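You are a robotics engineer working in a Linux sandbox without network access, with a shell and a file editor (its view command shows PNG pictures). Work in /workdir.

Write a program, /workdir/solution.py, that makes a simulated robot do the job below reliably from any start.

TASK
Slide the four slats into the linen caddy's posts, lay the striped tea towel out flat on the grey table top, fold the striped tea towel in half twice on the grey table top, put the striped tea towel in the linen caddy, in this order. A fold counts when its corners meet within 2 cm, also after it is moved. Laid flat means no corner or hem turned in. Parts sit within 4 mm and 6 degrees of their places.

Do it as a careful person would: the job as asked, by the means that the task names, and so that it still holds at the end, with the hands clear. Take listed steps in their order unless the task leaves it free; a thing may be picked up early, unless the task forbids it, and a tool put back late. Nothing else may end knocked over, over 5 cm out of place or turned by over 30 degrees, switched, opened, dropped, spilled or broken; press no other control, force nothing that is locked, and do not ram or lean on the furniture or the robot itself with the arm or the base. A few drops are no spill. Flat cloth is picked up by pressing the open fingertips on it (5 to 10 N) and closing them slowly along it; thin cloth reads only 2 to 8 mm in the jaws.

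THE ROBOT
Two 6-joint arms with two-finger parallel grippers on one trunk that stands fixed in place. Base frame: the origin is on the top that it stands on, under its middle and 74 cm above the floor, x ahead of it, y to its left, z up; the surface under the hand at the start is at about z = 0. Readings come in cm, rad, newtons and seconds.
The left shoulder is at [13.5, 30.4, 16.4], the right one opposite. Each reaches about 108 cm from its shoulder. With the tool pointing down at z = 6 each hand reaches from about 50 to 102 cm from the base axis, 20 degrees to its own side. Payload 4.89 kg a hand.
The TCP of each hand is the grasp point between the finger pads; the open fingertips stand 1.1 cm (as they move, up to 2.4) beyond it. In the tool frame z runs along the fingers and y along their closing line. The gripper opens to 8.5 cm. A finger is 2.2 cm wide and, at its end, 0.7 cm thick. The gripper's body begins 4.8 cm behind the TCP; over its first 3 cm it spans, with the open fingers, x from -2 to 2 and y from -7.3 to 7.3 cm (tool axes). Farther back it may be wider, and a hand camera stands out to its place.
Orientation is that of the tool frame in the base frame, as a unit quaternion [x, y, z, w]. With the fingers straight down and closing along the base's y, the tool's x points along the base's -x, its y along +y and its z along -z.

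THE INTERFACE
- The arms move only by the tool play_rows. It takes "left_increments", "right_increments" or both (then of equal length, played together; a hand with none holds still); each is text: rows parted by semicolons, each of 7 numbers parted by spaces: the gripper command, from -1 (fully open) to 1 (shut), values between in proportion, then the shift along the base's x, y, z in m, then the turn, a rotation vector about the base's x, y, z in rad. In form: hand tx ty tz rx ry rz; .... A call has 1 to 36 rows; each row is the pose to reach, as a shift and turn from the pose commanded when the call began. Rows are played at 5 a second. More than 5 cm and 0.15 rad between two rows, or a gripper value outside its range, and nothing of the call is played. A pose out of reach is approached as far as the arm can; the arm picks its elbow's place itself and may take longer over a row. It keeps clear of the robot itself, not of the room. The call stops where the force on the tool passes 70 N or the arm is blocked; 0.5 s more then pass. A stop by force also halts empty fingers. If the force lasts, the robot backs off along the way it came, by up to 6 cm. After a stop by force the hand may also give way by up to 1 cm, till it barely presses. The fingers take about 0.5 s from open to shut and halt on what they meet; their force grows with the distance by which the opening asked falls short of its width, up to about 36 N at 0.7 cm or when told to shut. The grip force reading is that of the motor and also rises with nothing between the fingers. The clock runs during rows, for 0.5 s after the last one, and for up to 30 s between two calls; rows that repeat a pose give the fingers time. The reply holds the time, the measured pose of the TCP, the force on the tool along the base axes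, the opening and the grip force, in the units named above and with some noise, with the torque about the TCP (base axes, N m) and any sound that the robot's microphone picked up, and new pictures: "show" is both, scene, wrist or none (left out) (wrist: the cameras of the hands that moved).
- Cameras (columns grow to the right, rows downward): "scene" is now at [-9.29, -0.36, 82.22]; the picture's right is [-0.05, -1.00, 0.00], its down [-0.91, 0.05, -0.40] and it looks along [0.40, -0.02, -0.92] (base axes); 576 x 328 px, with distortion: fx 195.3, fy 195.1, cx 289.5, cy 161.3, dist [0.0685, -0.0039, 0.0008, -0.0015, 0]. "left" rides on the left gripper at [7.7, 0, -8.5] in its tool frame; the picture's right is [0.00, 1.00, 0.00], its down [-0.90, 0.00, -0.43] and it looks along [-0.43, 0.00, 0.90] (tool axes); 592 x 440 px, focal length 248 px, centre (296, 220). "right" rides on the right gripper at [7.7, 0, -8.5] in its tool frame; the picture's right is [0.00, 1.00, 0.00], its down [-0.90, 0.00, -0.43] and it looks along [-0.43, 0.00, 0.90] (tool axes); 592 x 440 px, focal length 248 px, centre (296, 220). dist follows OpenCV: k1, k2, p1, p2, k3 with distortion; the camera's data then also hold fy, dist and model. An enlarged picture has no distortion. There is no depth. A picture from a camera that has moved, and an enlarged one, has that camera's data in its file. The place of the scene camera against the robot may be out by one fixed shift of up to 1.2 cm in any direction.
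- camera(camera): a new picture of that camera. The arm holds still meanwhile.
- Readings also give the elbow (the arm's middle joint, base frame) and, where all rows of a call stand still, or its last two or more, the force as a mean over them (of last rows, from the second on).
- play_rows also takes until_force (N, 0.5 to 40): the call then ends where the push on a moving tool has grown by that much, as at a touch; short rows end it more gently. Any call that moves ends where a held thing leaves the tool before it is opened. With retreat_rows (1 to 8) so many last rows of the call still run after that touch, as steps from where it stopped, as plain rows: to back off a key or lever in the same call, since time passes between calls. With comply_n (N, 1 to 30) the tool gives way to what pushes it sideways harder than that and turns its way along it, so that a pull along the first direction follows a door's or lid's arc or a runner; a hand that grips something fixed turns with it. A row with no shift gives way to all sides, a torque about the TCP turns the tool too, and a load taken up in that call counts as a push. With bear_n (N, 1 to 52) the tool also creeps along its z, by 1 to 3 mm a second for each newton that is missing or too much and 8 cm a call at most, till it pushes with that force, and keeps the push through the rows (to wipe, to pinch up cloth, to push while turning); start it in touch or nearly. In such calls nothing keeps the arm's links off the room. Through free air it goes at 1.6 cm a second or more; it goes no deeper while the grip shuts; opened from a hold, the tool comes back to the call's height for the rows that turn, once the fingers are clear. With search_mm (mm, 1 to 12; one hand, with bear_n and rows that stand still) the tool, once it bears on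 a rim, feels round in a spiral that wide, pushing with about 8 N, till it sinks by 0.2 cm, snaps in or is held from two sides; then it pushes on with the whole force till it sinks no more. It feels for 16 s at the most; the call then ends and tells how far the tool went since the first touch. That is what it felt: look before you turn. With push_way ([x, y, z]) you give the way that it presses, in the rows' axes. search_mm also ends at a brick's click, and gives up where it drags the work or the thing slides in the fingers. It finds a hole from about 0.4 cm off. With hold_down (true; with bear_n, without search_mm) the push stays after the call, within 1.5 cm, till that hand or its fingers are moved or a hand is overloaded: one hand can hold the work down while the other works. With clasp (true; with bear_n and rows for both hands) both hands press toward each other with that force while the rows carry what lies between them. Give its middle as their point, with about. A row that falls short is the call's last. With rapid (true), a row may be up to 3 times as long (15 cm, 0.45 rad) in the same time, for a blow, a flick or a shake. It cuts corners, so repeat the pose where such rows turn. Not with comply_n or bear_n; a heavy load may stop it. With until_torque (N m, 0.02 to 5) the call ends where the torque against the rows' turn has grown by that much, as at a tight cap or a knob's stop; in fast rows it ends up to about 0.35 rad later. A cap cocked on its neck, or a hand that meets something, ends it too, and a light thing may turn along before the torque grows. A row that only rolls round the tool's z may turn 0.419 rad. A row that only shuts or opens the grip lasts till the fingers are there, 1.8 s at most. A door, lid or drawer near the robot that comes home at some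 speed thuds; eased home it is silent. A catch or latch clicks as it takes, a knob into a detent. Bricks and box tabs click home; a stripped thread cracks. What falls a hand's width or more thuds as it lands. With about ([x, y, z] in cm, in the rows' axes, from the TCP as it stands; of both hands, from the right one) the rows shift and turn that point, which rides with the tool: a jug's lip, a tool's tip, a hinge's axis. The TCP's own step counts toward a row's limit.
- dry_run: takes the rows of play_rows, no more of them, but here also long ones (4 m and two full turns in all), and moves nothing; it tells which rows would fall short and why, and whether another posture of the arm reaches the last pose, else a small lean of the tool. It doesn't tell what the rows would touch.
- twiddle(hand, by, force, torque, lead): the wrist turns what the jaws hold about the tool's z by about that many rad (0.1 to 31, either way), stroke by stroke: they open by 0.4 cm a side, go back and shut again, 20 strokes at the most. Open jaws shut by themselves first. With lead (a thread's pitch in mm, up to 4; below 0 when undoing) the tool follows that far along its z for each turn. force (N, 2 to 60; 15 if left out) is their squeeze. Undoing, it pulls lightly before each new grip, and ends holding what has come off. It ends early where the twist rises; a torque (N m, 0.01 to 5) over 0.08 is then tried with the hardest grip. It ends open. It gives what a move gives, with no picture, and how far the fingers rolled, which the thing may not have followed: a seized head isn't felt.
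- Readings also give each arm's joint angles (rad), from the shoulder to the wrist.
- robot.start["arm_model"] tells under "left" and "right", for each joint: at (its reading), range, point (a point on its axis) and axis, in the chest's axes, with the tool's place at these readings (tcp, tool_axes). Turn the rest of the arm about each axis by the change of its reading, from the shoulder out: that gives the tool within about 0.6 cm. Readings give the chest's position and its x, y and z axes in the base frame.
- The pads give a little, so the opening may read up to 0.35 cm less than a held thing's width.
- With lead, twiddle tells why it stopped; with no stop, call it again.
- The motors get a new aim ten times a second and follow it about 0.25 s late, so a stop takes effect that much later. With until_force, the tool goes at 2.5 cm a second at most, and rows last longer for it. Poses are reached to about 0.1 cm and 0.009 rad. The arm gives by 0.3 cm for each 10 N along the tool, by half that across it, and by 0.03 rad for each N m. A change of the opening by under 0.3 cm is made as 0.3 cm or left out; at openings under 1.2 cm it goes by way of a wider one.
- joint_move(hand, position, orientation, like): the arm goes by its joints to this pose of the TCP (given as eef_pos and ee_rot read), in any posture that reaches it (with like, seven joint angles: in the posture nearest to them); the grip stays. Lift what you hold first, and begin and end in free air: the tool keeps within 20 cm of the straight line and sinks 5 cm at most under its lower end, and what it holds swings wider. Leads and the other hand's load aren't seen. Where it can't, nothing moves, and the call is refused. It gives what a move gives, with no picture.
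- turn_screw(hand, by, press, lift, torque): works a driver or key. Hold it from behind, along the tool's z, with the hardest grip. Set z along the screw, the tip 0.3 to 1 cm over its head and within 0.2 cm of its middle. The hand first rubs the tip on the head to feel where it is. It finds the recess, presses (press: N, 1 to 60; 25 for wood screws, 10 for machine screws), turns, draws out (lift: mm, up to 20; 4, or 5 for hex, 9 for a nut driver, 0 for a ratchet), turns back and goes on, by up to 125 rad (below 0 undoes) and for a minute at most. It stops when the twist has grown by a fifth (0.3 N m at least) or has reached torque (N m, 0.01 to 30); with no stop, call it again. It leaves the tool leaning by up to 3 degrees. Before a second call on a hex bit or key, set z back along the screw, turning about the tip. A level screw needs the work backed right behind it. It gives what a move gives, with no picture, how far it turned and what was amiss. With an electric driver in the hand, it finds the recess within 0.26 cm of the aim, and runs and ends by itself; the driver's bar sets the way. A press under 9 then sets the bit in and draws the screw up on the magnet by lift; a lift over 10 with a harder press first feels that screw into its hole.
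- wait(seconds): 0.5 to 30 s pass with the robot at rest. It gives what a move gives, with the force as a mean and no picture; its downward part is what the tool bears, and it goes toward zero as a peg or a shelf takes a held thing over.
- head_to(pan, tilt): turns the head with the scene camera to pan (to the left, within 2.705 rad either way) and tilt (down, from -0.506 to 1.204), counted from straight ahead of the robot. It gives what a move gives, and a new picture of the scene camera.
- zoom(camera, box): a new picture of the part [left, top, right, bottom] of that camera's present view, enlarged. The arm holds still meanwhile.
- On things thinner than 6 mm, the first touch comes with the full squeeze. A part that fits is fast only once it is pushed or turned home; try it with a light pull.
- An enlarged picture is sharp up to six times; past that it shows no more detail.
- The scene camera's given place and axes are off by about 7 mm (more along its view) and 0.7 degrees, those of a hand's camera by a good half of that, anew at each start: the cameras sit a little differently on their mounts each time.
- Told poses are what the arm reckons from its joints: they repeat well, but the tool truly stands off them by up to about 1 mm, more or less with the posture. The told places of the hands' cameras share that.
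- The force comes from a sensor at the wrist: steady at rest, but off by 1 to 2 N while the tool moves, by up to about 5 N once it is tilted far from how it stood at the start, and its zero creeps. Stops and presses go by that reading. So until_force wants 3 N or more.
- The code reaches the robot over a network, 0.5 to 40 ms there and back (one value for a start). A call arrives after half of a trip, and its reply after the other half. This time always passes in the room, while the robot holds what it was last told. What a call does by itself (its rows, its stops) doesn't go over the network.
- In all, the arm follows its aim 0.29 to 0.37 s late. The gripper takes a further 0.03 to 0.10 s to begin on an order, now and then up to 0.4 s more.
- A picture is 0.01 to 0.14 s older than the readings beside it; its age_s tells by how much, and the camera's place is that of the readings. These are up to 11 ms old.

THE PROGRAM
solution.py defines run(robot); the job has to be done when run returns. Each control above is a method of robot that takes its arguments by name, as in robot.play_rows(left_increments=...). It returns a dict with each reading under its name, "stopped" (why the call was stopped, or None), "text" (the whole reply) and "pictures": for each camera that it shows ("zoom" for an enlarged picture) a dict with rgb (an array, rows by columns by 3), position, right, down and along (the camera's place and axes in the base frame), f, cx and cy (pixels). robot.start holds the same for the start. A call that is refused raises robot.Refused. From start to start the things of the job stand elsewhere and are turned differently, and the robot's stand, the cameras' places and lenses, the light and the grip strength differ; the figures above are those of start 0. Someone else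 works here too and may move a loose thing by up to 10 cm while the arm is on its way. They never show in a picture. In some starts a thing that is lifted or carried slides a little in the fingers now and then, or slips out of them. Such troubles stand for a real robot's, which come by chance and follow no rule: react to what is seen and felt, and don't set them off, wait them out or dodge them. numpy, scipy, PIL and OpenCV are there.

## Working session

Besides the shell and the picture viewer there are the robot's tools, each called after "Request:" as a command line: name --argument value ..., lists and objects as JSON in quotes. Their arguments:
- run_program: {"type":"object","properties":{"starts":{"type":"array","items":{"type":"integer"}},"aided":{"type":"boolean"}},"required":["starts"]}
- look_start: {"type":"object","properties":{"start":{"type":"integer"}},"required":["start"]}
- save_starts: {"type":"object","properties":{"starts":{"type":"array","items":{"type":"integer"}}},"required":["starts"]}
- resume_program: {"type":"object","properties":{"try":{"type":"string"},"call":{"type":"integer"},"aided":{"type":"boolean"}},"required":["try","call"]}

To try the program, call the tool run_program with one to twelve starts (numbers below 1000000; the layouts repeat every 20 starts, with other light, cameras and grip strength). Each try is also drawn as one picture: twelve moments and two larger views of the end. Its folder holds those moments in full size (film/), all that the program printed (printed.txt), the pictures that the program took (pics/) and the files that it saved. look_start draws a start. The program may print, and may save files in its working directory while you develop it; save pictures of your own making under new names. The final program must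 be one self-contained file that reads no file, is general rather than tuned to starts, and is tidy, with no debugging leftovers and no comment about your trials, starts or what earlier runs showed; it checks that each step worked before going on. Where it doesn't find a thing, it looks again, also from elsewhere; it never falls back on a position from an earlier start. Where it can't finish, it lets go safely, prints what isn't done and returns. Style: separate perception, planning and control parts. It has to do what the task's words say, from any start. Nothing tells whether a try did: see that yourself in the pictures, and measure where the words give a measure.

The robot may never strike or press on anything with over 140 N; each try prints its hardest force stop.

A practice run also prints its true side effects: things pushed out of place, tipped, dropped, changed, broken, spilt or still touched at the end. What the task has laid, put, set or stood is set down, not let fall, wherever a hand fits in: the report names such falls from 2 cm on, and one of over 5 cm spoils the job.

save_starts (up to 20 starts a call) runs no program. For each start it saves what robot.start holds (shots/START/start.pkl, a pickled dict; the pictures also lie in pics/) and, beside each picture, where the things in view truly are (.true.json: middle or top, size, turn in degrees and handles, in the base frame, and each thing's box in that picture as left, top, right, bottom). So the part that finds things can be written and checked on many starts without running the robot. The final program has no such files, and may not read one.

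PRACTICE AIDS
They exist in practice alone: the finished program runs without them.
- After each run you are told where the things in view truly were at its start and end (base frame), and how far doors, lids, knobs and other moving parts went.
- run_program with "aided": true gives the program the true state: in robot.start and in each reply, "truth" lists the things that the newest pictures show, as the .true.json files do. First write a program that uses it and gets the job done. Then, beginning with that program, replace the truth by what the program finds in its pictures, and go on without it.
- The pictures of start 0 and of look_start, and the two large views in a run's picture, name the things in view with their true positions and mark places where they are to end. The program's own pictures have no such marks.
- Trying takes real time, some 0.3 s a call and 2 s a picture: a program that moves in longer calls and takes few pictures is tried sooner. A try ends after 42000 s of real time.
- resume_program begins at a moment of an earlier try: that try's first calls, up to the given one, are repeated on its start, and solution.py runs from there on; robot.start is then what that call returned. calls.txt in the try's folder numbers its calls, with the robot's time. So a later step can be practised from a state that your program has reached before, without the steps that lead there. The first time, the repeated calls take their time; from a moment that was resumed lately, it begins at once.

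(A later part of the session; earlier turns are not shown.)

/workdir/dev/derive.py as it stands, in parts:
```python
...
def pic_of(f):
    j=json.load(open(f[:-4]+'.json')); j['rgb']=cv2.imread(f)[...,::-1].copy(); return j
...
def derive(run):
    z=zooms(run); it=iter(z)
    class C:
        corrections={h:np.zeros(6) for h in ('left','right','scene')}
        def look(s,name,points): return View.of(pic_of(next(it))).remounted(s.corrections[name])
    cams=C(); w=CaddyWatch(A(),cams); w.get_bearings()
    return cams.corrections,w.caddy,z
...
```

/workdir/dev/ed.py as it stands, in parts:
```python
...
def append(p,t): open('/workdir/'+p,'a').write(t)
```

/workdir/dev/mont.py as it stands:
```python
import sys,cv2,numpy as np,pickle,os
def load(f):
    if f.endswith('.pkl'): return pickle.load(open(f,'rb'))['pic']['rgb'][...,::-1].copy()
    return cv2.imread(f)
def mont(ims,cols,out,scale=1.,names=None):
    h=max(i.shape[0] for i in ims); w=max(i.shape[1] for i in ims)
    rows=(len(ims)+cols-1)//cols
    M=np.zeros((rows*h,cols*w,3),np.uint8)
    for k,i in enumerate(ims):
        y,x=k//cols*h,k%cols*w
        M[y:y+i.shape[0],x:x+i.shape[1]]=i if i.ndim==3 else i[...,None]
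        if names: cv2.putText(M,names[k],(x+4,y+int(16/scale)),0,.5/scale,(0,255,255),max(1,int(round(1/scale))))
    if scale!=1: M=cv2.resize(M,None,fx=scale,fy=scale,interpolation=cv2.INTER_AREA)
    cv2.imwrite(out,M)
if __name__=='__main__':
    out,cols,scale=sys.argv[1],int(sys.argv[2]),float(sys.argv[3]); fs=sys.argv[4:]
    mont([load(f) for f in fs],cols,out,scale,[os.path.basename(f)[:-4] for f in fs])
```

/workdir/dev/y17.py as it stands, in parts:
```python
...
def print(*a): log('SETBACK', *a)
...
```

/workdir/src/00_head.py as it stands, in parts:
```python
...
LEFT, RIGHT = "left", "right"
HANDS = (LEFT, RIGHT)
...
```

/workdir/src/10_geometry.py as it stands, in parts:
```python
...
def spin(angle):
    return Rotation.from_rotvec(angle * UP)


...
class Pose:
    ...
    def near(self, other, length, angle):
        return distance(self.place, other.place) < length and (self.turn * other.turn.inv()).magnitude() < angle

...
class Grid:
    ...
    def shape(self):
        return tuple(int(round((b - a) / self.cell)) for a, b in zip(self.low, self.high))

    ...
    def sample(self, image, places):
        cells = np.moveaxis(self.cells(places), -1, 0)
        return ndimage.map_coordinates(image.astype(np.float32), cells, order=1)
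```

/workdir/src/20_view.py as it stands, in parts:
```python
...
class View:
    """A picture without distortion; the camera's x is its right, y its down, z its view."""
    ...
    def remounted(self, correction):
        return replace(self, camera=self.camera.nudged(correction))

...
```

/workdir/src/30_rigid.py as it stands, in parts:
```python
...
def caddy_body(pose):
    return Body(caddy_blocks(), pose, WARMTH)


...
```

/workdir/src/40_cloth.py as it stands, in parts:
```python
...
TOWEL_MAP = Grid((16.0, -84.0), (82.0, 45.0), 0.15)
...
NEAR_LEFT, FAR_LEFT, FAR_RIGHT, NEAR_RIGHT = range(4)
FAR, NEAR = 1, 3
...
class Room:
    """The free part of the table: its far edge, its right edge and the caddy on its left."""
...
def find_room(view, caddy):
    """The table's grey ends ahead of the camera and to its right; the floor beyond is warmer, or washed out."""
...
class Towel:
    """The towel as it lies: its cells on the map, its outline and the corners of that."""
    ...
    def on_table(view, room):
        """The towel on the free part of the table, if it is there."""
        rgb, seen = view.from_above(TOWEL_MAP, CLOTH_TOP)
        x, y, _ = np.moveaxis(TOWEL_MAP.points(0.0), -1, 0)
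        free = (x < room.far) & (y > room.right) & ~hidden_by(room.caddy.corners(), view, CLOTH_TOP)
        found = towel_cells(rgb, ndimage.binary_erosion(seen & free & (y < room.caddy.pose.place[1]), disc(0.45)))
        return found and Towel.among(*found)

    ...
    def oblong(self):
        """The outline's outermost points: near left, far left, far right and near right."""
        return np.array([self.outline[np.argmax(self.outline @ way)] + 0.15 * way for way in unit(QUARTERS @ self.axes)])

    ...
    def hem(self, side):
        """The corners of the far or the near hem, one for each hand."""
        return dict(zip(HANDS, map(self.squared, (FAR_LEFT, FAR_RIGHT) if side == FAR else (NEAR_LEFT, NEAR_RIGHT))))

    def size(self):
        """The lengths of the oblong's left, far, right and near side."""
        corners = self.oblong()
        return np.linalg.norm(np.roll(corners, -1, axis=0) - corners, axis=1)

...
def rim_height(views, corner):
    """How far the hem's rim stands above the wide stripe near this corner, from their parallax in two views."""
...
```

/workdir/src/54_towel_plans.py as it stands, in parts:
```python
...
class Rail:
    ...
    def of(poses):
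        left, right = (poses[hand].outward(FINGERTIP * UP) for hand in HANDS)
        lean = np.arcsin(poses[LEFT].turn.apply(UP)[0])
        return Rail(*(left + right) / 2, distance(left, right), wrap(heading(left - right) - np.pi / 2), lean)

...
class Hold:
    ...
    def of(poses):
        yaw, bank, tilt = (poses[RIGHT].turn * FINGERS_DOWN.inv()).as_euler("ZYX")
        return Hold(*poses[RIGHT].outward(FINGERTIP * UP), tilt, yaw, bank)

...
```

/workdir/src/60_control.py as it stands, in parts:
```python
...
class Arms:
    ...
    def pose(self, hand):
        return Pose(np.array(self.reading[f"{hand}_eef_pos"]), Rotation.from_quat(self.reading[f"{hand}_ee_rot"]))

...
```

View /workdir/v/s325.png

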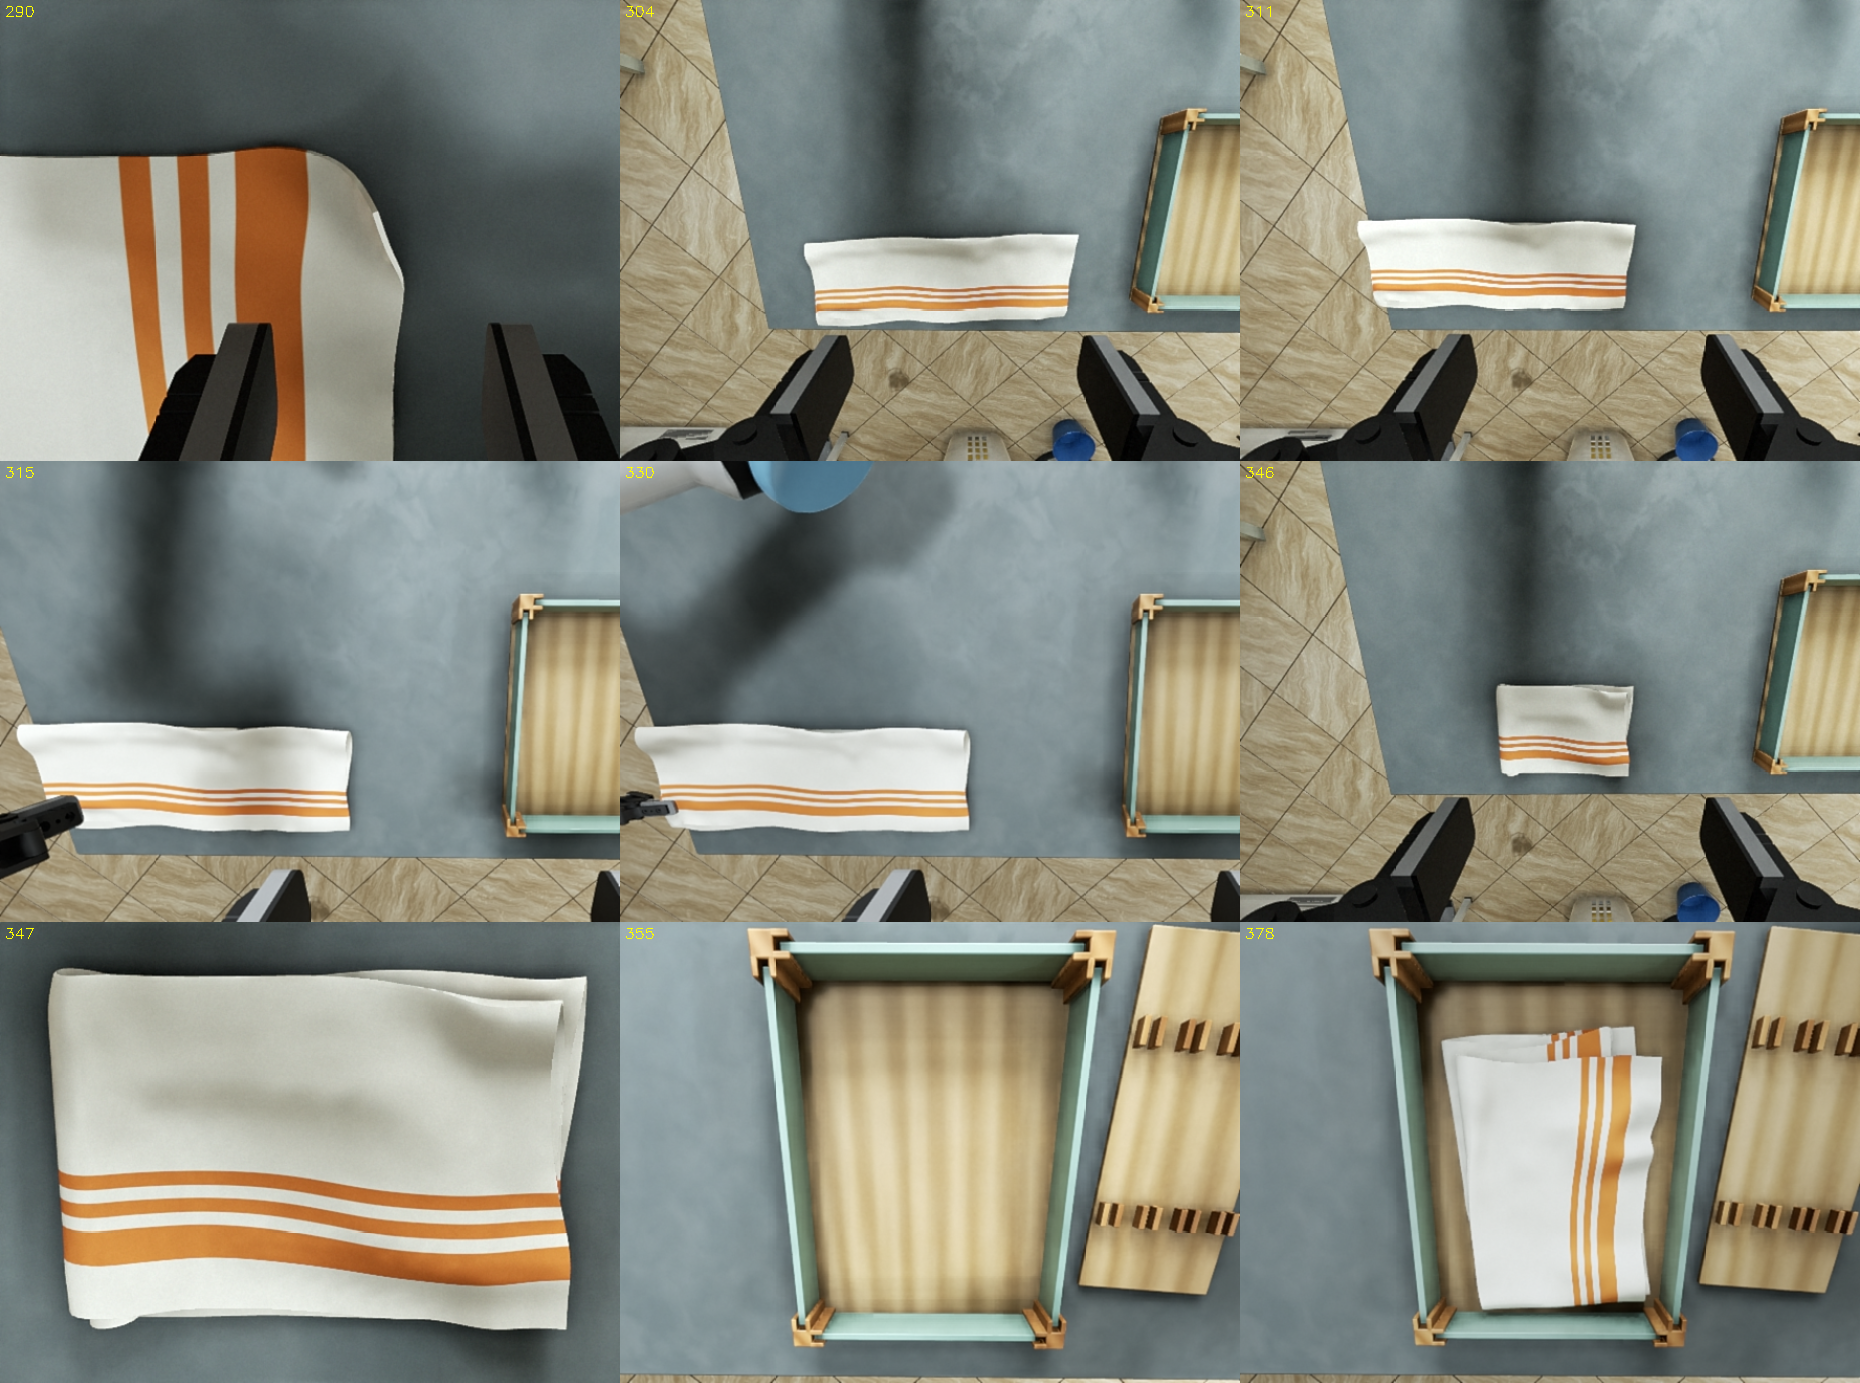

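View /workdir/v/s330.png

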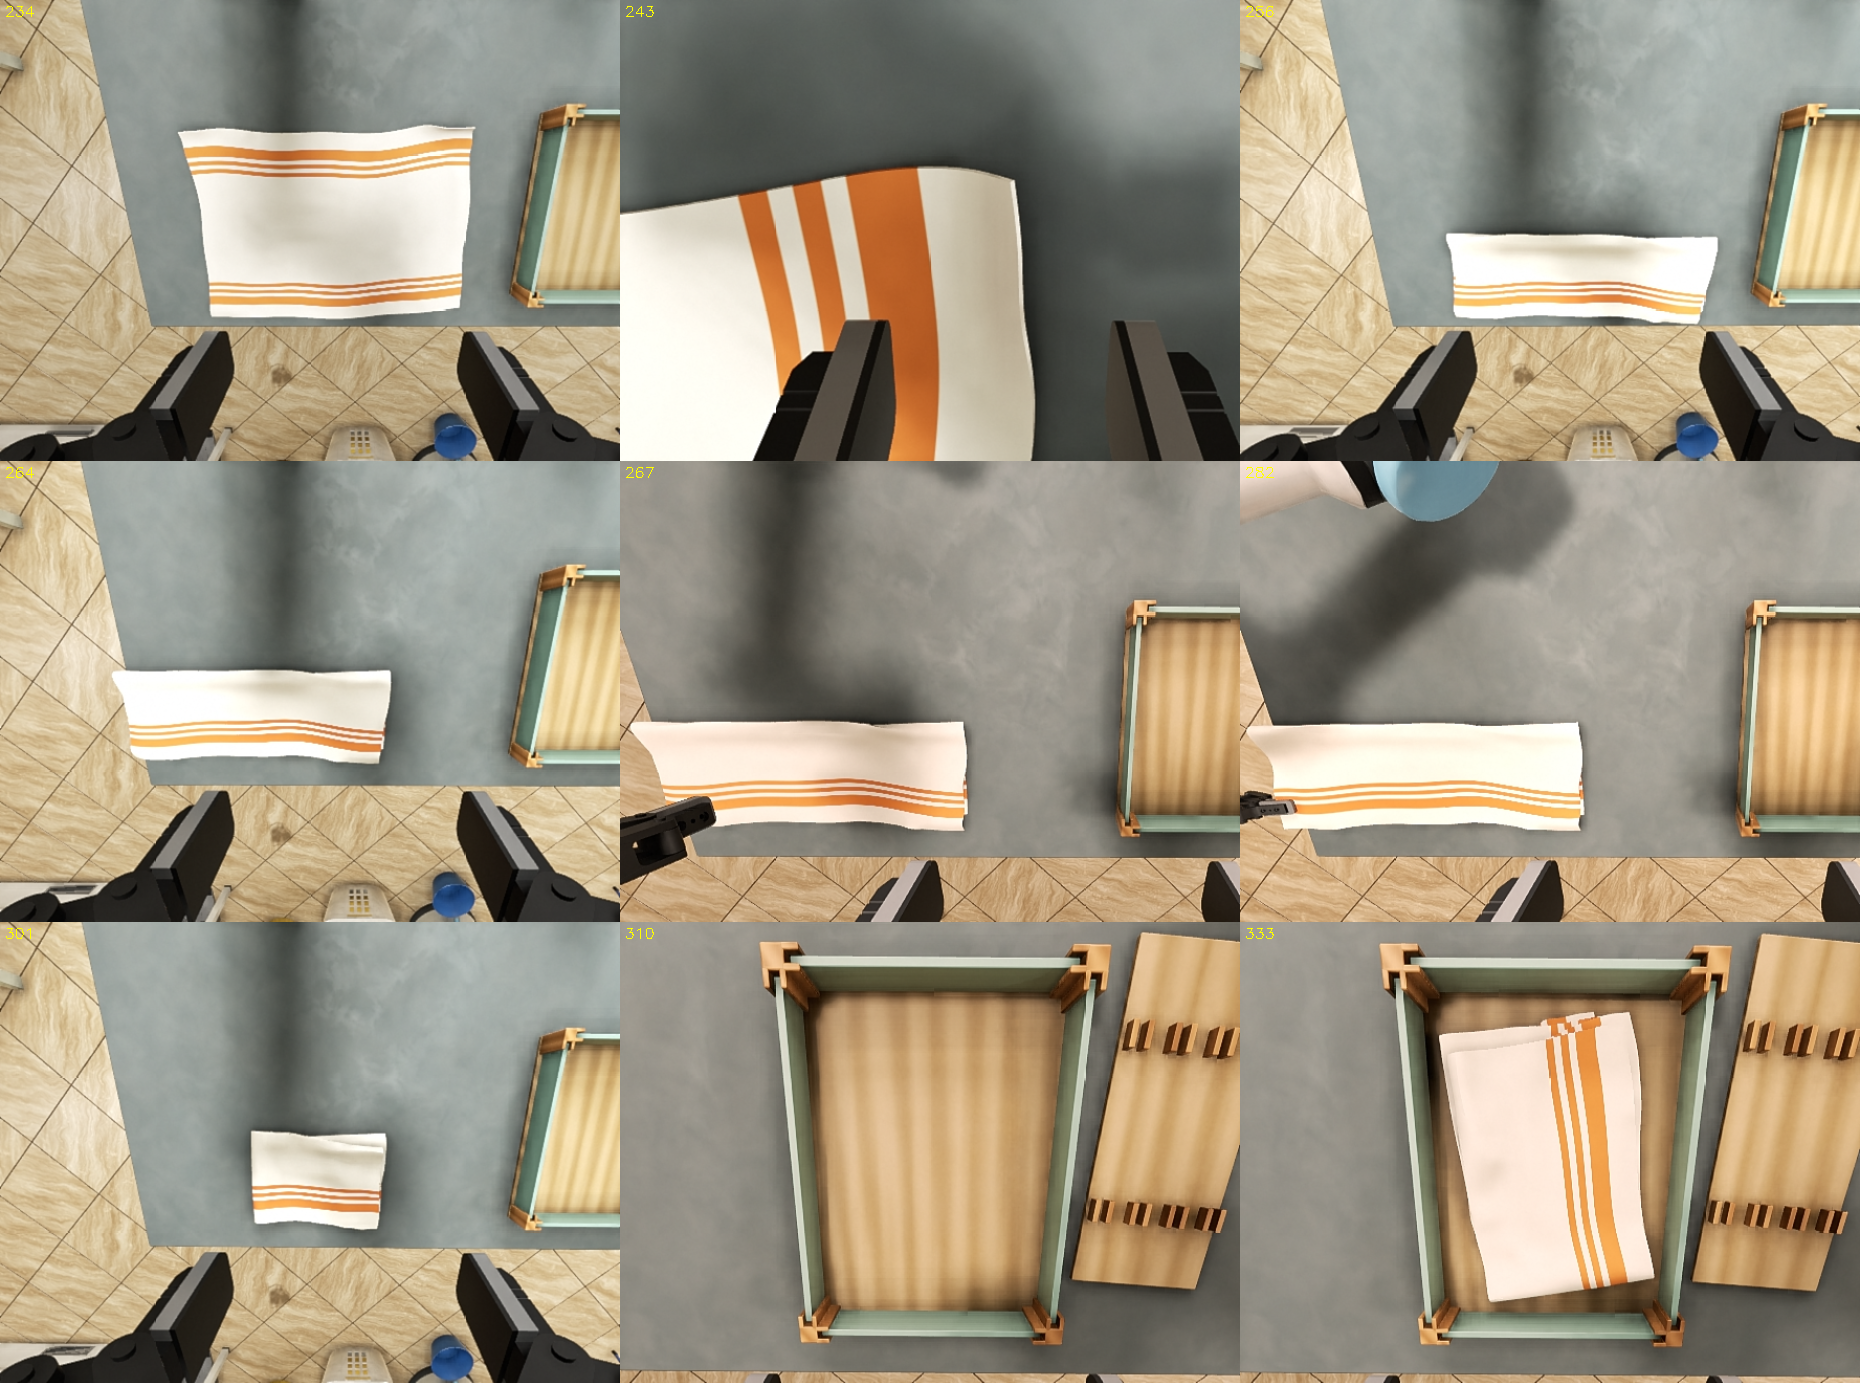

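```bash
cd /workdir && cat dev/harness.py dev/common.py | head -220; ls -d runs/11[0-7]_* | tr '\n' ' '; cat dev/wB.py
```

```text
# ---------------- development harness ----------------
import pickle, time, sys, traceback, os
np.set_printoptions(precision=2, suppress=True, linewidth=200)
_LOG = open('log.txt', 'w', buffering=1)
import builtins
def log(*a): builtins.print(*a, file=_LOG)
class Spy:
    def __init__(s, robot):
        s._r = robot; s.start = robot.start; s.Refused = robot.Refused; s.n = 0; s.last = robot.start; s.truth = robot.start.get('truth')
    def __getattr__(s, name):
        f = getattr(s._r, name)
        def call(**kw):
            who = '/'.join(fr.name for fr in traceback.extract_stack()[:-1] if fr.filename == traceback.extract_stack()[-1].filename and fr.name not in ('run', 'follow', 'traced', '<listcomp>', '<dictcomp>', '<genexpr>', '<lambda>'))[-48:]
            try: r = f(**kw)
            except Exception as e:
                log('REFUSED', who, name, repr(e)[:300]); raise
            s.n += 1
            if 'clock' in r:
                s.last = r
                hs = [h for h in HANDS if h + '_increments' in kw] or (HANDS if name != 'dry_run' else [])
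                log('#%d t=%.1f %s' % (s.n, r['clock'], who), *['| %s %s y%.1f F%s T%s op%s' % (h[0], r[h + '_eef_pos'], np.degrees(wrap(Pose(0, Rotation.from_quat(r[h + '_ee_rot'])).yaw + np.pi)), r[h + '_wrist_force'], r[h + '_wrist_torque'], r[h + '_opening']) for h in hs], ('STOP ' + r['stopped'][:90]) if r['stopped'] else '')
                extra = [l for l in r['text'].split('\n') if not l.startswith(('clock', 'left_', 'right_', 'chest', 'head', 'stopped', 'left joints', 'right joints'))]
                if extra: log('  NOTE', *extra)
            for cam, pic in (r.get('pictures') or {}).items():
                s.truth = r.get('truth')
                pickle.dump(dict(pic=pic, cam=kw.get('camera'), who=who, truth=s.truth, last={k: v for k, v in s.last.items() if k not in ('pictures', 'text', 'truth')}), open('snap_%03d.pkl' % s.n, 'wb'))
                log('#%d PIC %s %s' % (s.n, kw.get('camera'), who), *[(t['own_corners'], t['lies_open'], t['top_z']) for t in s.truth or [] if 'own_corners' in t and SHOW_TOWEL])
            return r
        return call
SHOW_TOWEL = False
def brief(x):
    if isinstance(x, Pose): return 'P(%s y%.2f)' % (x.place.round(2), np.degrees(x.yaw))
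    if isinstance(x, Body): return 'B' + brief(x.pose) + str(np.degrees(x.pose.turn.as_euler('ZYX'))[1:].round(1))
    if isinstance(x, Fit): return 'Fit(%s a=%.2f n=%d)' % (brief(x.body), x.agreement, sum(m.expected for m in x.matches))
    if isinstance(x, dict): return '{' + ', '.join('%s: %s' % (k, brief(v)) for k, v in x.items()) + '}'
    if isinstance(x, (list, tuple)): return '[' + ', '.join(brief(v) for v in x[:8]) + ']'
    if isinstance(x, np.ndarray): return str(x.round(2).tolist()) if x.size <= 16 else 'arr%s' % (x.shape,)
    if isinstance(x, (float, np.floating)): return '%.3f' % x
    if x is None or isinstance(x, (str, int, bool, np.bool_)): return str(x)
    if hasattr(x, '__dataclass_fields__') and not isinstance(x, (View, EdgeMatches, Grid)): return type(x).__name__ + '(' + ', '.join(brief(getattr(x, k)) for k in x.__dataclass_fields__) + ')'
    return type(x).__name__
def trace(owner, *names):
    for name in names:
        f = globals().get(name) if owner is None else getattr(owner, name, None)
        if f is None: continue
        def make(f, name):
            def traced(*a, **k):
                t = time.process_time()
                try: r = f(*a, **k)
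                except Setback as e:
                    log('  !', name, 'SETBACK', e); raise
                log('  >', name, brief(r)[:600], '(%.1fs)' % (time.process_time() - t)); return r
            return traced
        if owner is None: globals()[name] = make(f, name)
        else: setattr(owner, name, make(f, name))
def prepared(robot):
    spy = Spy(robot)
    if set(spy.start.get('pictures') or {}) != {'scene', 'left', 'right'} or 'left_eef_pos' not in spy.start:
        st = dict(spy.wait(seconds=0.5)); st['pictures'] = {c: spy.camera(camera=c)['pictures'][c] for c in ('left', 'right', 'scene')}; st['truth'] = spy.truth; spy.start = st
    return spy
def seed():
    import re
    return int(re.findall(r'start(\d+)', os.getcwd())[-1])
SHOW_TOWEL = True
N = int(os.path.basename(os.getcwd())[:3])
trace(None, 'find_room', 'hem_ends', 'first_holds', 'second_hold', 'overhang_in'); trace(ClothHands, 'tighten', 'pinch')
def describe(t, tag):
    log('TOWEL', tag, 'area %.2f' % (t.area / TOWEL_LONG / TOWEL_SHORT), 'size', t.size(), 'uneven %.1f' % t.unevenness(), 'oblong', t.oblong().round(1).tolist(), [(c.place.round(1).tolist(), round(float(c.score), 2)) for c in t.corners if c.score > 0.3]); return t
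_look = TowelFolder.glance
def overview(self, *a):
    t = _look(self, *a); return t and describe(t, '')
def look(self, *a): return overview(self, *a)
TowelFolder.glance = look
def true_corners(robot):
    return np.array([t['own_corners'] for t in robot.truth if 'own_corners' in t][0])
def true_overhang(view, room, x):
    c = true_corners(SPY[0]); c = c[(c[:, 1] < room.right + 2) & (c[:, 2] < 4)]
    if not len(c): return 2.8
    o = np.sign(room.right - c[:, 1]) * np.hypot(room.right - c[:, 1], 1.1 * np.minimum(c[:, 2] - 0.1, 0))
    log('TEST overhang', o); return o.mean()
def peek(tag=''):
    s = SPY[0]; p = np.array(s.last['right_eef_pos']); log('TEST', tag, Hold.of({RIGHT: Pose(p, Rotation.from_quat(s.last['right_ee_rot']))}).poses()[RIGHT].outward(FINGERTIP * UP), s.last['right_opening'])
    SPY[1].look('scene', np.r_[block(p - [3, 0, 0], (15, 18), 0), [p + [0, 0, 5]]])
SPY = []
def run(robot):
    try: go(robot)
    except Setback as e: print('FAILED', e)
def begin(robot):
    robot = prepared(robot); SPY.append(robot); arms = Arms(robot); cams = Cameras(robot, arms); watch = CaddyWatch(arms, cams)
    SPY.append(cams)
    return arms, cams, watch, TowelFolder(arms, cams, watch)
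def stage(name): log('STAGE', name, SPY[0].n)
def resumed(robot, src):
    import re
    arms, cams, watch, f = begin(robot)
    for l in open('/workdir/runs/%s_start%d/log.txt' % (src, seed())):
        w = l.split()
        if l.startswith('CORR'): cams.corrections[w[1]] = np.array(w[2:], float)
        if l.startswith('CADDY'): watch.caddy = caddy_body(Pose(np.array(w[1:4], float), spin(float(w[4])))); watch.filled = {0, 1, 2, 3}
        m = re.search(r'find_room Room\(([-\d.]+), ([-\d.]+)', l)
        if m: f.room = Room(float(m.group(1)), float(m.group(2)), watch.caddy)
    for h in HANDS: log('CORR', h, *cams.corrections[h])
    log('CADDY', *watch.caddy.pose.place, watch.caddy.pose.yaw); log('find_room', brief(f.room))
    return arms, cams, watch, f
def peek(tag=''):
    s = SPY[0]; p = np.array(s.last['right_eef_pos']); tip = Pose(p, Rotation.from_quat(s.last['right_ee_rot'])).outward(FINGERTIP * UP); log('TEST', tag, tip, s.last['right_opening'])
    if tag in ('hanging', 'wall', 'in'): SPY[1].look('scene', np.r_[block(p, (15, 18), 0), [p + [0, 0, 5]]])
    else: SPY[1].look(RIGHT, SPY[1].arms.pose(RIGHT).outward(block((-1, 0), (8, 7), 0.1) + [0, 0, 3]))
runs/110_start217 runs/111_start217 runs/112_start237 runs/112_start238 runs/112_start239 runs/112_start240 runs/112_start241 runs/112_start242 runs/112_start243 runs/112_start244 runs/112_start245 runs/112_start246 runs/112_start247 runs/112_start248 runs/113_start217 runs/114_start249 runs/114_start250 runs/114_start251 runs/114_start252 runs/114_start253 runs/114_start254 runs/114_start255 runs/114_start256 runs/114_start257 runs/114_start258 runs/114_start259 runs/114_start260 runs/115_start256 runs/116_start256 runs/117_start312 runs/117_start313 runs/117_start314 runs/117_start315 runs/117_start316 runs/117_start317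 runs/117_start318 runs/117_start319 runs/117_start320 runs/117_start321 runs/117_start322 runs/117_start323 def tr(tag):
    SPY[0].camera(camera=RIGHT); c = true_corners(SPY[0])
    print('TRUE', SPY[0].n, tag, c.tolist(), 'spread %.1f' % np.linalg.norm(c[:, None] - c, axis=-1).max())
def state(src):
    return {int(l.split()[1]): np.array(ast.literal_eval(l.split(None, 2)[2])) for l in open('/workdir/runs/%s_start%d/log.txt' % (src, seed())) if l.startswith('OBLONG')}
def turn(robot, src, plan, dy=0.7, peeks=()):
    arms, cams, watch, f = resumed(robot, src); hands = f.hands; edge = f.room.right; arms.widths[RIGHT] = 0.0
    O = state(src); corners = O[-8]; slip = np.clip(O[-6][FAR_LEFT] - O[-7][FAR_LEFT], -2, 2)
    overhang = 2.0 + np.clip(distance(O[-9][1], O[-9][2]) - TOWEL_LONG, 0.4, 1.4)
    hold = scoop_holds(corners[FAR_RIGHT][0] - TURNOVER_ASIDE, edge)[-1]; arms.aims[RIGHT] = hold.poses()[RIGHT]
    corners, depth = corners + slip, hold.y - (edge - overhang) - 0.7 * slip[1]
    arms.travel({LEFT: OUT_OF_THE_WAY[LEFT]})
    laid = Hold(corners[FAR_LEFT][0] - TURNOVER_ASIDE + 0.2, corners[FAR_LEFT][1] - depth + dy, 1.6, -1.05)
    holds = plan(hold, laid); k = 0
    for p in list(peeks) + [len(holds) - 1]:
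        hands.carry(*holds[k:p + 1], step=2.2); k = p + 1; tr(p)
    arms.lead(replace(laid, z=laid.z + 0.6), width=1.4)
    arms.lead(replace(laid, y=laid.y + depth + 2.0, z=laid.z + 0.6), step=1.0)
    arms.lead(replace(laid, y=laid.y + depth + 3.0, z=10.0, tilt=-0.5), step=4.0); tr('up')
    hands.pat(corners[FAR_LEFT] - 1.0, -np.pi / 4); tr('pressed')
    hands.pat(corners[NEAR_LEFT] + [1.8, 2.0 - TOWEL_LONG / 2], -np.pi / 4)
    pack = f.look([RIGHT]); f.stripes_show(RIGHT, pack, 1.0); c = true_corners(SPY[0])
    print('RESULT', c.tolist(), 'spread %.1f' % np.linalg.norm(c[:, None] - c, axis=-1).max())
    return f, pack
def arch_of(tail):
    def plan(hold, laid):
        return [Hold(blend(hold, laid, a[0]).x - a[1], blend(hold, laid, a[0]).y, *a[2:]) for a in ARCH[:3] + tail] + [laid]
    return plan
A = [(0.59, 9.0, 13.6, -0.64, 0.56, -0.2), (0.81, 6.0, 10.0, -0.97, 0.35, 0.1), (0.94, 1.2, 6.0, -1.05, 0.05, 0.25), (0.97, 0.0, 3.2, -1.05, 0.0, 0.15)]
B = [(0.59, 9.0, 13.6, -0.64, 0.56, -0.2), (0.81, 7.6, 10.0, -0.97, 0.4, 0.1), (0.93, 2.6, 5.8, -1.05, 0.1, 0.3), (0.96, 0.0, 3.6, -1.05, 0.0, 0.2)]
def with_stow(f, pack):
    sm = ClothHands.smooth
    def smooth(self, *a): tr('released'); sm(self, *a); tr('smoothed')
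    ClothHands.smooth = smooth
    p = f.stow(pack); f.stripes_show(LEFT, p, 1.8)
def go(robot):
    if N == 123: with_stow(*turn(robot, '117', arch_of(B), dy=0.6))
```

```bash
cd /workdir && cat > dev/ff.py <<'E'
import sys,glob,pickle,os
sys.path.insert(0,'/workdir/dev')
from derive import *
from multiprocessing import Pool
def one(run):
    corr,caddy,z=derive(run)
    V=lambda k,h:View.of(pic_of(z[k])).remounted(corr[h])
    room=find_room(V(-9,RIGHT),caddy)
    with open(f'/workdir/runs/{run}/log.txt','w') as o:
        for h in HANDS: print('CORR',h,*corr[h],file=o)
        print('CADDY',*caddy.pose.place,caddy.pose.yaw,file=o); print('find_room Room(%.3f, %.3f'%(room.far,room.right),file=o)
        for k,h in ((-14,RIGHT),(-9,RIGHT),(-8,RIGHT),(-7,LEFT),(-6,LEFT),(-5,RIGHT)):
            t=Towel.on_table(V(k,h),room); print('OBLONG',k,t.oblong().tolist(),file=o)
    return run,dict(corr=corr,caddy=(caddy.pose.place,caddy.pose.yaw),room=(room.far,room.right),z=z)
if __name__=='__main__':
    runs=[os.path.basename(d) for r in sys.argv[1:] for d in sorted(glob.glob(f'/workdir/runs/{r}_*'))]
    D=pickle.load(open('/workdir/dev/ff.pkl','rb')) if os.path.exists('/workdir/dev/ff.pkl') else {}
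    with Pool(4) as p: D.update(dict(p.map(one,runs)))
    pickle.dump(D,open('/workdir/dev/ff.pkl','wb'))
E
nproc; time python3 dev/ff.py 117 124
```

```text
2
real	0m56.532s
user	1m46.799s
sys	0m1.510s
```

```bash
cd /workdir && cat > dev/fg.py <<'E'
import sys,glob,pickle,os
sys.path.insert(0,'/workdir/dev')
from derive import *
from mont import mont
from top import top
D=pickle.load(open('/workdir/dev/ff.pkl','rb'))
def get(run):
    d=D[run]; caddy=caddy_body(Pose(d['caddy'][0],spin(d['caddy'][1]))); room=Room(*d['room'],caddy)
    V=lambda k,h=RIGHT:View.of(pic_of(d['z'][k])).remounted(d['corr'][h])
    return V,room,caddy
def stripe_x(t,c):
    depths=np.arange(-3,7,0.05)
    lines=c.place+np.arange(1.5,3.6,0.5)[:,None,None]*c.hem+depths[:,None]*c.edge
    o=TOWEL_MAP.sample(t.stripes,lines)>0.5
    return np.median(depths[o.argmax(axis=1)])
if __name__=='__main__':
  for run in D:
    V,room,caddy=get(run)
    f,s=Towel.on_table(V(-14),room),Towel.on_table(V(-9),room)
    out=[]
    for h in HANDS:
        c=f.hem(FAR)[h]; out+= [stripe_x(f,c),stripe_x(f,c)-stripe_x(s,c), *(s.hem(FAR)[h].place-c.place)]
    print(run,'L stripe %.1f over %.1f corner d(%.1f %.1f) | R stripe %.1f over %.1f corner d(%.1f %.1f)'%tuple(out),'flat',f.size(),'strip',s.size(),'skew %.1f %.1f'%(f.oblong()[FAR_LEFT][1]-f.oblong()[NEAR_LEFT][1],f.oblong()[FAR_RIGHT][1]-f.oblong()[NEAR_RIGHT][1]))
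E
python3 dev/fg.py
```

```text
117_start312 L stripe 2.8 over -0.3 corner d(-0.3 0.2) | R stripe 2.9 over -0.4 corner d(-0.5 -0.2) flat [31.5 45.4 31.4 46.1] strip [15.4 45.9 15.7 46.6] skew -0.5 0.1
117_start313 L stripe 2.5 over -0.6 corner d(-0.1 -0.1) | R stripe 2.9 over -0.0 corner d(-0.0 0.0) flat [31.4 46.1 31.8 46. ] strip [15.7 45.9 15.7 47. ] skew 0.3 0.2
117_start314 L stripe 3.0 over -0.3 corner d(-0.4 0.1) | R stripe 2.8 over -0.3 corner d(-0.2 -0.1) flat [31.5 46.2 31.6 46.5] strip [16.1 46.2 15.4 46.7] skew 1.4 1.7
117_start315 L stripe 2.8 over -0.4 corner d(-0.2 0.1) | R stripe 2.6 over -0.1 corner d(-0.2 0.0) flat [31.7 46.  31.5 46.5] strip [15.9 46.1 15.7 46.9] skew 0.7 1.1
117_start316 L stripe 2.5 over -0.4 corner d(-0.2 -0.0) | R stripe 2.5 over -0.3 corner d(-0.1 -0.3) flat [31.2 46.1 31.4 46.5] strip [15.6 46.4 15.6 46.8] skew 0.2 0.6
117_start317 L stripe 2.5 over -0.4 corner d(-0.1 -0.1) | R stripe 2.6 over -0.7 corner d(-0.3 -0.1) flat [30.8 46.2 31.  46.4] strip [15.7 46.4 15.6 46.7] skew -0.5 -0.4
117_start318 L stripe 2.5 over 0.0 corner d(0.1 -0.1) | R stripe 2.8 over -0.3 corner d(-0.1 -0.3) flat [31.3 46.  31.7 46.2] strip [15.4 46.2 16.3 46.9] skew -0.6 -0.5
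117_start319 L stripe 2.8 over -0.3 corner d(-0.0 -0.0) | R stripe 2.8 over -0.3 corner d(-0.3 -0.2) flat [31.6 46.  31.4 46.3] strip [15.7 46.2 15.  46.7] skew 0.5 0.9
117_start320 L stripe 2.8 over -0.3 corner d(0.2 0.0) | R stripe 2.8 over -0.3 corner d(-0.3 -0.0) flat [31.  45.8 31.6 46.3] strip [15.7 45.7 15.6 47.2] skew 0.3 0.8
117_start321 L stripe 2.8 over -0.4 corner d(-0.1 0.0) | R stripe 2.6 over -0.4 corner d(-0.4 -0.0) flat [31.6 46.3 31.3 46.9] strip [15.7 46.4 15.4 47.1] skew 1.6 2.2
117_start322 L stripe 2.6 over -0.4 corner d(-0.1 0.1) | R stripe 2.5 over -0.3 corner d(-0.3 -0.0) flat [31.5 46.2 31.5 46.6] strip [16.  46.3 15.4 47. ] skew 0.4 0.8
117_start323 L stripe 2.6 over -0.4 corner d(-0.3 0.2) | R stripe 2.3 over -0.4 corner d(-0.3 -0.1) flat [31.2 46.  31.2 46.6] strip [15.8 46.2 15.6 46.5] skew 0.9 1.5
124_start324 L stripe 2.8 over -0.4 corner d(-0.3 -0.0) | R stripe 2.6 over -0.4 corner d(-0.5 -0.1) flat [31.4 46.3 31.5 46.7] strip [15.7 46.4 15.4 46.8] skew 0.5 0.9
124_start325 L stripe 2.2 over -0.4 corner d(-0.5 0.1) | R stripe 2.6 over 0.6 corner d(1.4 -0.5) flat [30.5 45.8 30.8 45.5] strip [15.2 45.9 15.3 47. ] skew -0.6 -1.0
124_start326 L stripe 2.8 over 0.0 corner d(-0.2 0.1) | R stripe 2.5 over -0.6 corner d(0.1 0.3) flat [31.5 46.5 31.  45.8] strip [15.2 46.1 15.8 46.8] skew -0.6 -1.3
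124_start327 L stripe 2.6 over -0.6 corner d(-0.1 0.1) | R stripe 2.6 over -0.3 corner d(-0.3 -0.2) flat [31.6 45.8 31.1 46.3] strip [15.7 46.2 15.1 47.1] skew 0.8 1.4
124_start328 L stripe 2.6 over -0.7 corner d(0.2 0.1) | R stripe 2.6 over -0.3 corner d(-0.3 -0.3) flat [31.6 46.1 31.5 46.4] strip [15.6 46.1 15.4 47.1] skew 0.9 1.2
124_start329 L stripe 2.7 over -0.4 corner d(-0.2 -0.1) | R stripe 2.5 over -0.4 corner d(-0.4 -0.1) flat [30.9 45.7 31.2 46.2] strip [15.7 46.  15.4 46.6] skew 1.6 2.1
124_start330 L stripe 2.7 over 3.6 corner d(2.8 0.3) | R stripe 2.6 over 0.1 corner d(0.2 0.4) flat [30.4 46.  31.6 46. ] strip [16.1 45.4 15.8 46.4] skew 0.9 0.9
124_start331 L stripe 2.9 over 0.1 corner d(0.1 -0.0) | R stripe 2.5 over -0.6 corner d(-0.5 -0.2) flat [31.3 46.  31.  46.5] strip [15.9 46.  15.5 46.8] skew -0.7 -0.3
124_start332 L stripe 2.5 over -0.4 corner d(0.7 -0.0) | R stripe 2.8 over -0.3 corner d(-0.5 0.1) flat [30.5 46.2 31.5 45.9] strip [15.7 45.7 15.6 46.8] skew 1.0 0.7
124_start333 L stripe 2.6 over -0.4 corner d(-0.3 0.0) | R stripe 2.8 over -0.2 corner d(-0.2 -0.0) flat [30.8 45.7 31.3 46.3] strip [15.5 45.8 15.4 46.3] skew 1.4 2.0
124_start334 L stripe 2.7 over -0.5 corner d(-0.2 0.0) | R stripe 2.5 over -0.9 corner d(-0.4 -0.2) flat [30.9 45.2 31.3 46.3] strip [15.7 45.5 15.5 46.2] skew 1.5 2.6
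124_start335 L stripe 2.6 over -0.7 corner d(-0.1 -0.1) | R stripe 2.8 over -0.3 corner d(-0.5 -0.3) flat [31.4 46.2 31.4 46.3] strip [15.6 46.4 15.6 46.8] skew 0.4 0.5
```

```bash
cd /workdir && cat > /tmp/r.py <<'E'
import sys; sys.path.insert(0,'/workdir/dev')
from fg import *
ims=[];names=[]
for run in ['124_start330','124_start325','124_start332','124_start329']:
    z=D[run]['z']
    V,room,caddy=get(run); f=Towel.on_table(V(-14),room); near=f.hem(NEAR)
    print(run,[round(rim_height([V(-13+i,h),V(-11+i,h)],near[h]),2) for i,h in enumerate(HANDS)])
    for k in (-13,-11,-12,-10):
        im=cv2.imread(z[k]); s=min(470/im.shape[1],400/im.shape[0]); ims.append(cv2.resize(im,None,fx=s,fy=s,interpolation=cv2.INTER_AREA)); names.append(run[-3:]+' %d'%k)
mont(ims,4,'/workdir/v/a.png',1.,names)
for run in D:
    V,room,caddy=get(run); f=Towel.on_table(V(-14),room); near=f.hem(NEAR)
    print(run,[round(rim_height([V(-13+i,h),V(-11+i,h)],near[h]),2) for i,h in enumerate(HANDS)],[round(stripe_x(f,near[h]),2) for h in HANDS])
E
python3 /tmp/r.py; sed -n 205,235p runs/124_start330/calls.txt
```

```text
124_start330 [np.float64(1.44), np.float64(0.92)]
124_start325 [np.float64(0.96), np.float64(1.24)]
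124_start332 [np.float64(1.22), np.float64(0.75)]
124_start329 [np.float64(1.51), np.float64(0.98)]
117_start312 [np.float64(0.87), np.float64(0.83)] [np.float64(2.5), np.float64(2.35)]
117_start313 [np.float64(0.8), np.float64(0.84)] [np.float64(2.4), np.float64(2.5)]
117_start314 [np.float64(1.06), np.float64(0.91)] [np.float64(2.5), np.float64(2.6)]
117_start315 [np.float64(1.07), np.float64(0.89)] [np.float64(2.35), np.float64(2.5)]
117_start316 [np.float64(1.14), np.float64(0.8)] [np.float64(2.35), np.float64(2.35)]
117_start317 [np.float64(1.07), np.float64(1.08)] [np.float64(2.35), np.float64(2.3)]
117_start318 [np.float64(1.01), np.float64(0.85)] [np.float64(2.35), np.float64(2.5)]
117_start319 [np.float64(1.03), np.float64(0.83)] [np.float64(2.35), np.float64(2.4)]
117_start320 [np.float64(1.23), np.float64(0.89)] [np.float64(2.2), np.float64(2.5)]
117_start321 [np.float64(1.15), np.float64(0.9)] [np.float64(2.5), np.float64(2.5)]
117_start322 [np.float64(1.02), np.float64(0.85)] [np.float64(2.4), np.float64(2.5)]
117_start323 [np.float64(1.05), np.float64(0.96)] [np.float64(2.3), np.float64(2.5)]
124_start324 [np.float64(1.07), np.float64(0.88)] [np.float64(2.35), np.float64(2.5)]
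124_start325 [np.float64(0.96), np.float64(1.24)] [np.float64(2.35), np.float64(2.4)]
124_start326 [np.float64(0.99), np.float64(0.97)] [np.float64(2.25), np.float64(2.45)]
124_start327 [np.float64(1.0), np.float64(0.95)] [np.float64(2.35), np.float64(2.5)]
124_start328 [np.float64(1.02), np.float64(0.88)] [np.float64(2.5), np.float64(2.5)]
124_start329 [np.float64(1.51), np.float64(0.98)] [np.float64(1.75), np.float64(2.35)]
124_start330 [np.float64(1.44), np.float64(0.92)] [np.float64(1.65), np.float64(2.4)]
124_start331 [np.float64(1.16), np.float64(1.11)] [np.float64(2.3), np.float64(2.2)]
124_start332 [np.float64(1.22), np.float64(0.75)] [np.float64(2.2), np.float64(2.5)]
124_start333 [np.float64(1.15), np.float64(1.03)] [np.float64(2.4), np.float64(2.35)]
124_start334 [np.float64(1.42), np.float64(1.04)] [np.float64(2.3), np.float64(2.5)]
124_start335 [np.float64(0.87), np.float64(0.98)] [np.float64(2.35), np.float64(2.2)]
205 358.8 s wait
206 358.8 s zoom
207 358.8 s zoom
208 359.7 s play_rows
209 361.7 s play_rows
210 363.7 s play_rows
211 364.8 s play_rows
212 367.3 s play_rows
213 368.2 s play_rows
214 375.0 s play_rows
215 376.1 s play_rows
216 379.8 s play_rows
217 385.0 s play_rows
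218 386.0 s wait
219 386.1 s zoom
220 391.6 s play_rows
221 394.2 s play_rows
222 396.8 s play_rows
223 399.7 s play_rows
224 405.7 s play_rows
225 406.7 s wait
226 406.7 s zoom
227 411.1 s play_rows
228 412.1 s wait
229 412.1 s zoom
230 415.5 s play_rows
231 418.5 s play_rows
232 420.0 s play_rows
233 421.1 s play_rows
234 427.3 s play_rows
235 429.0 s play_rows
```

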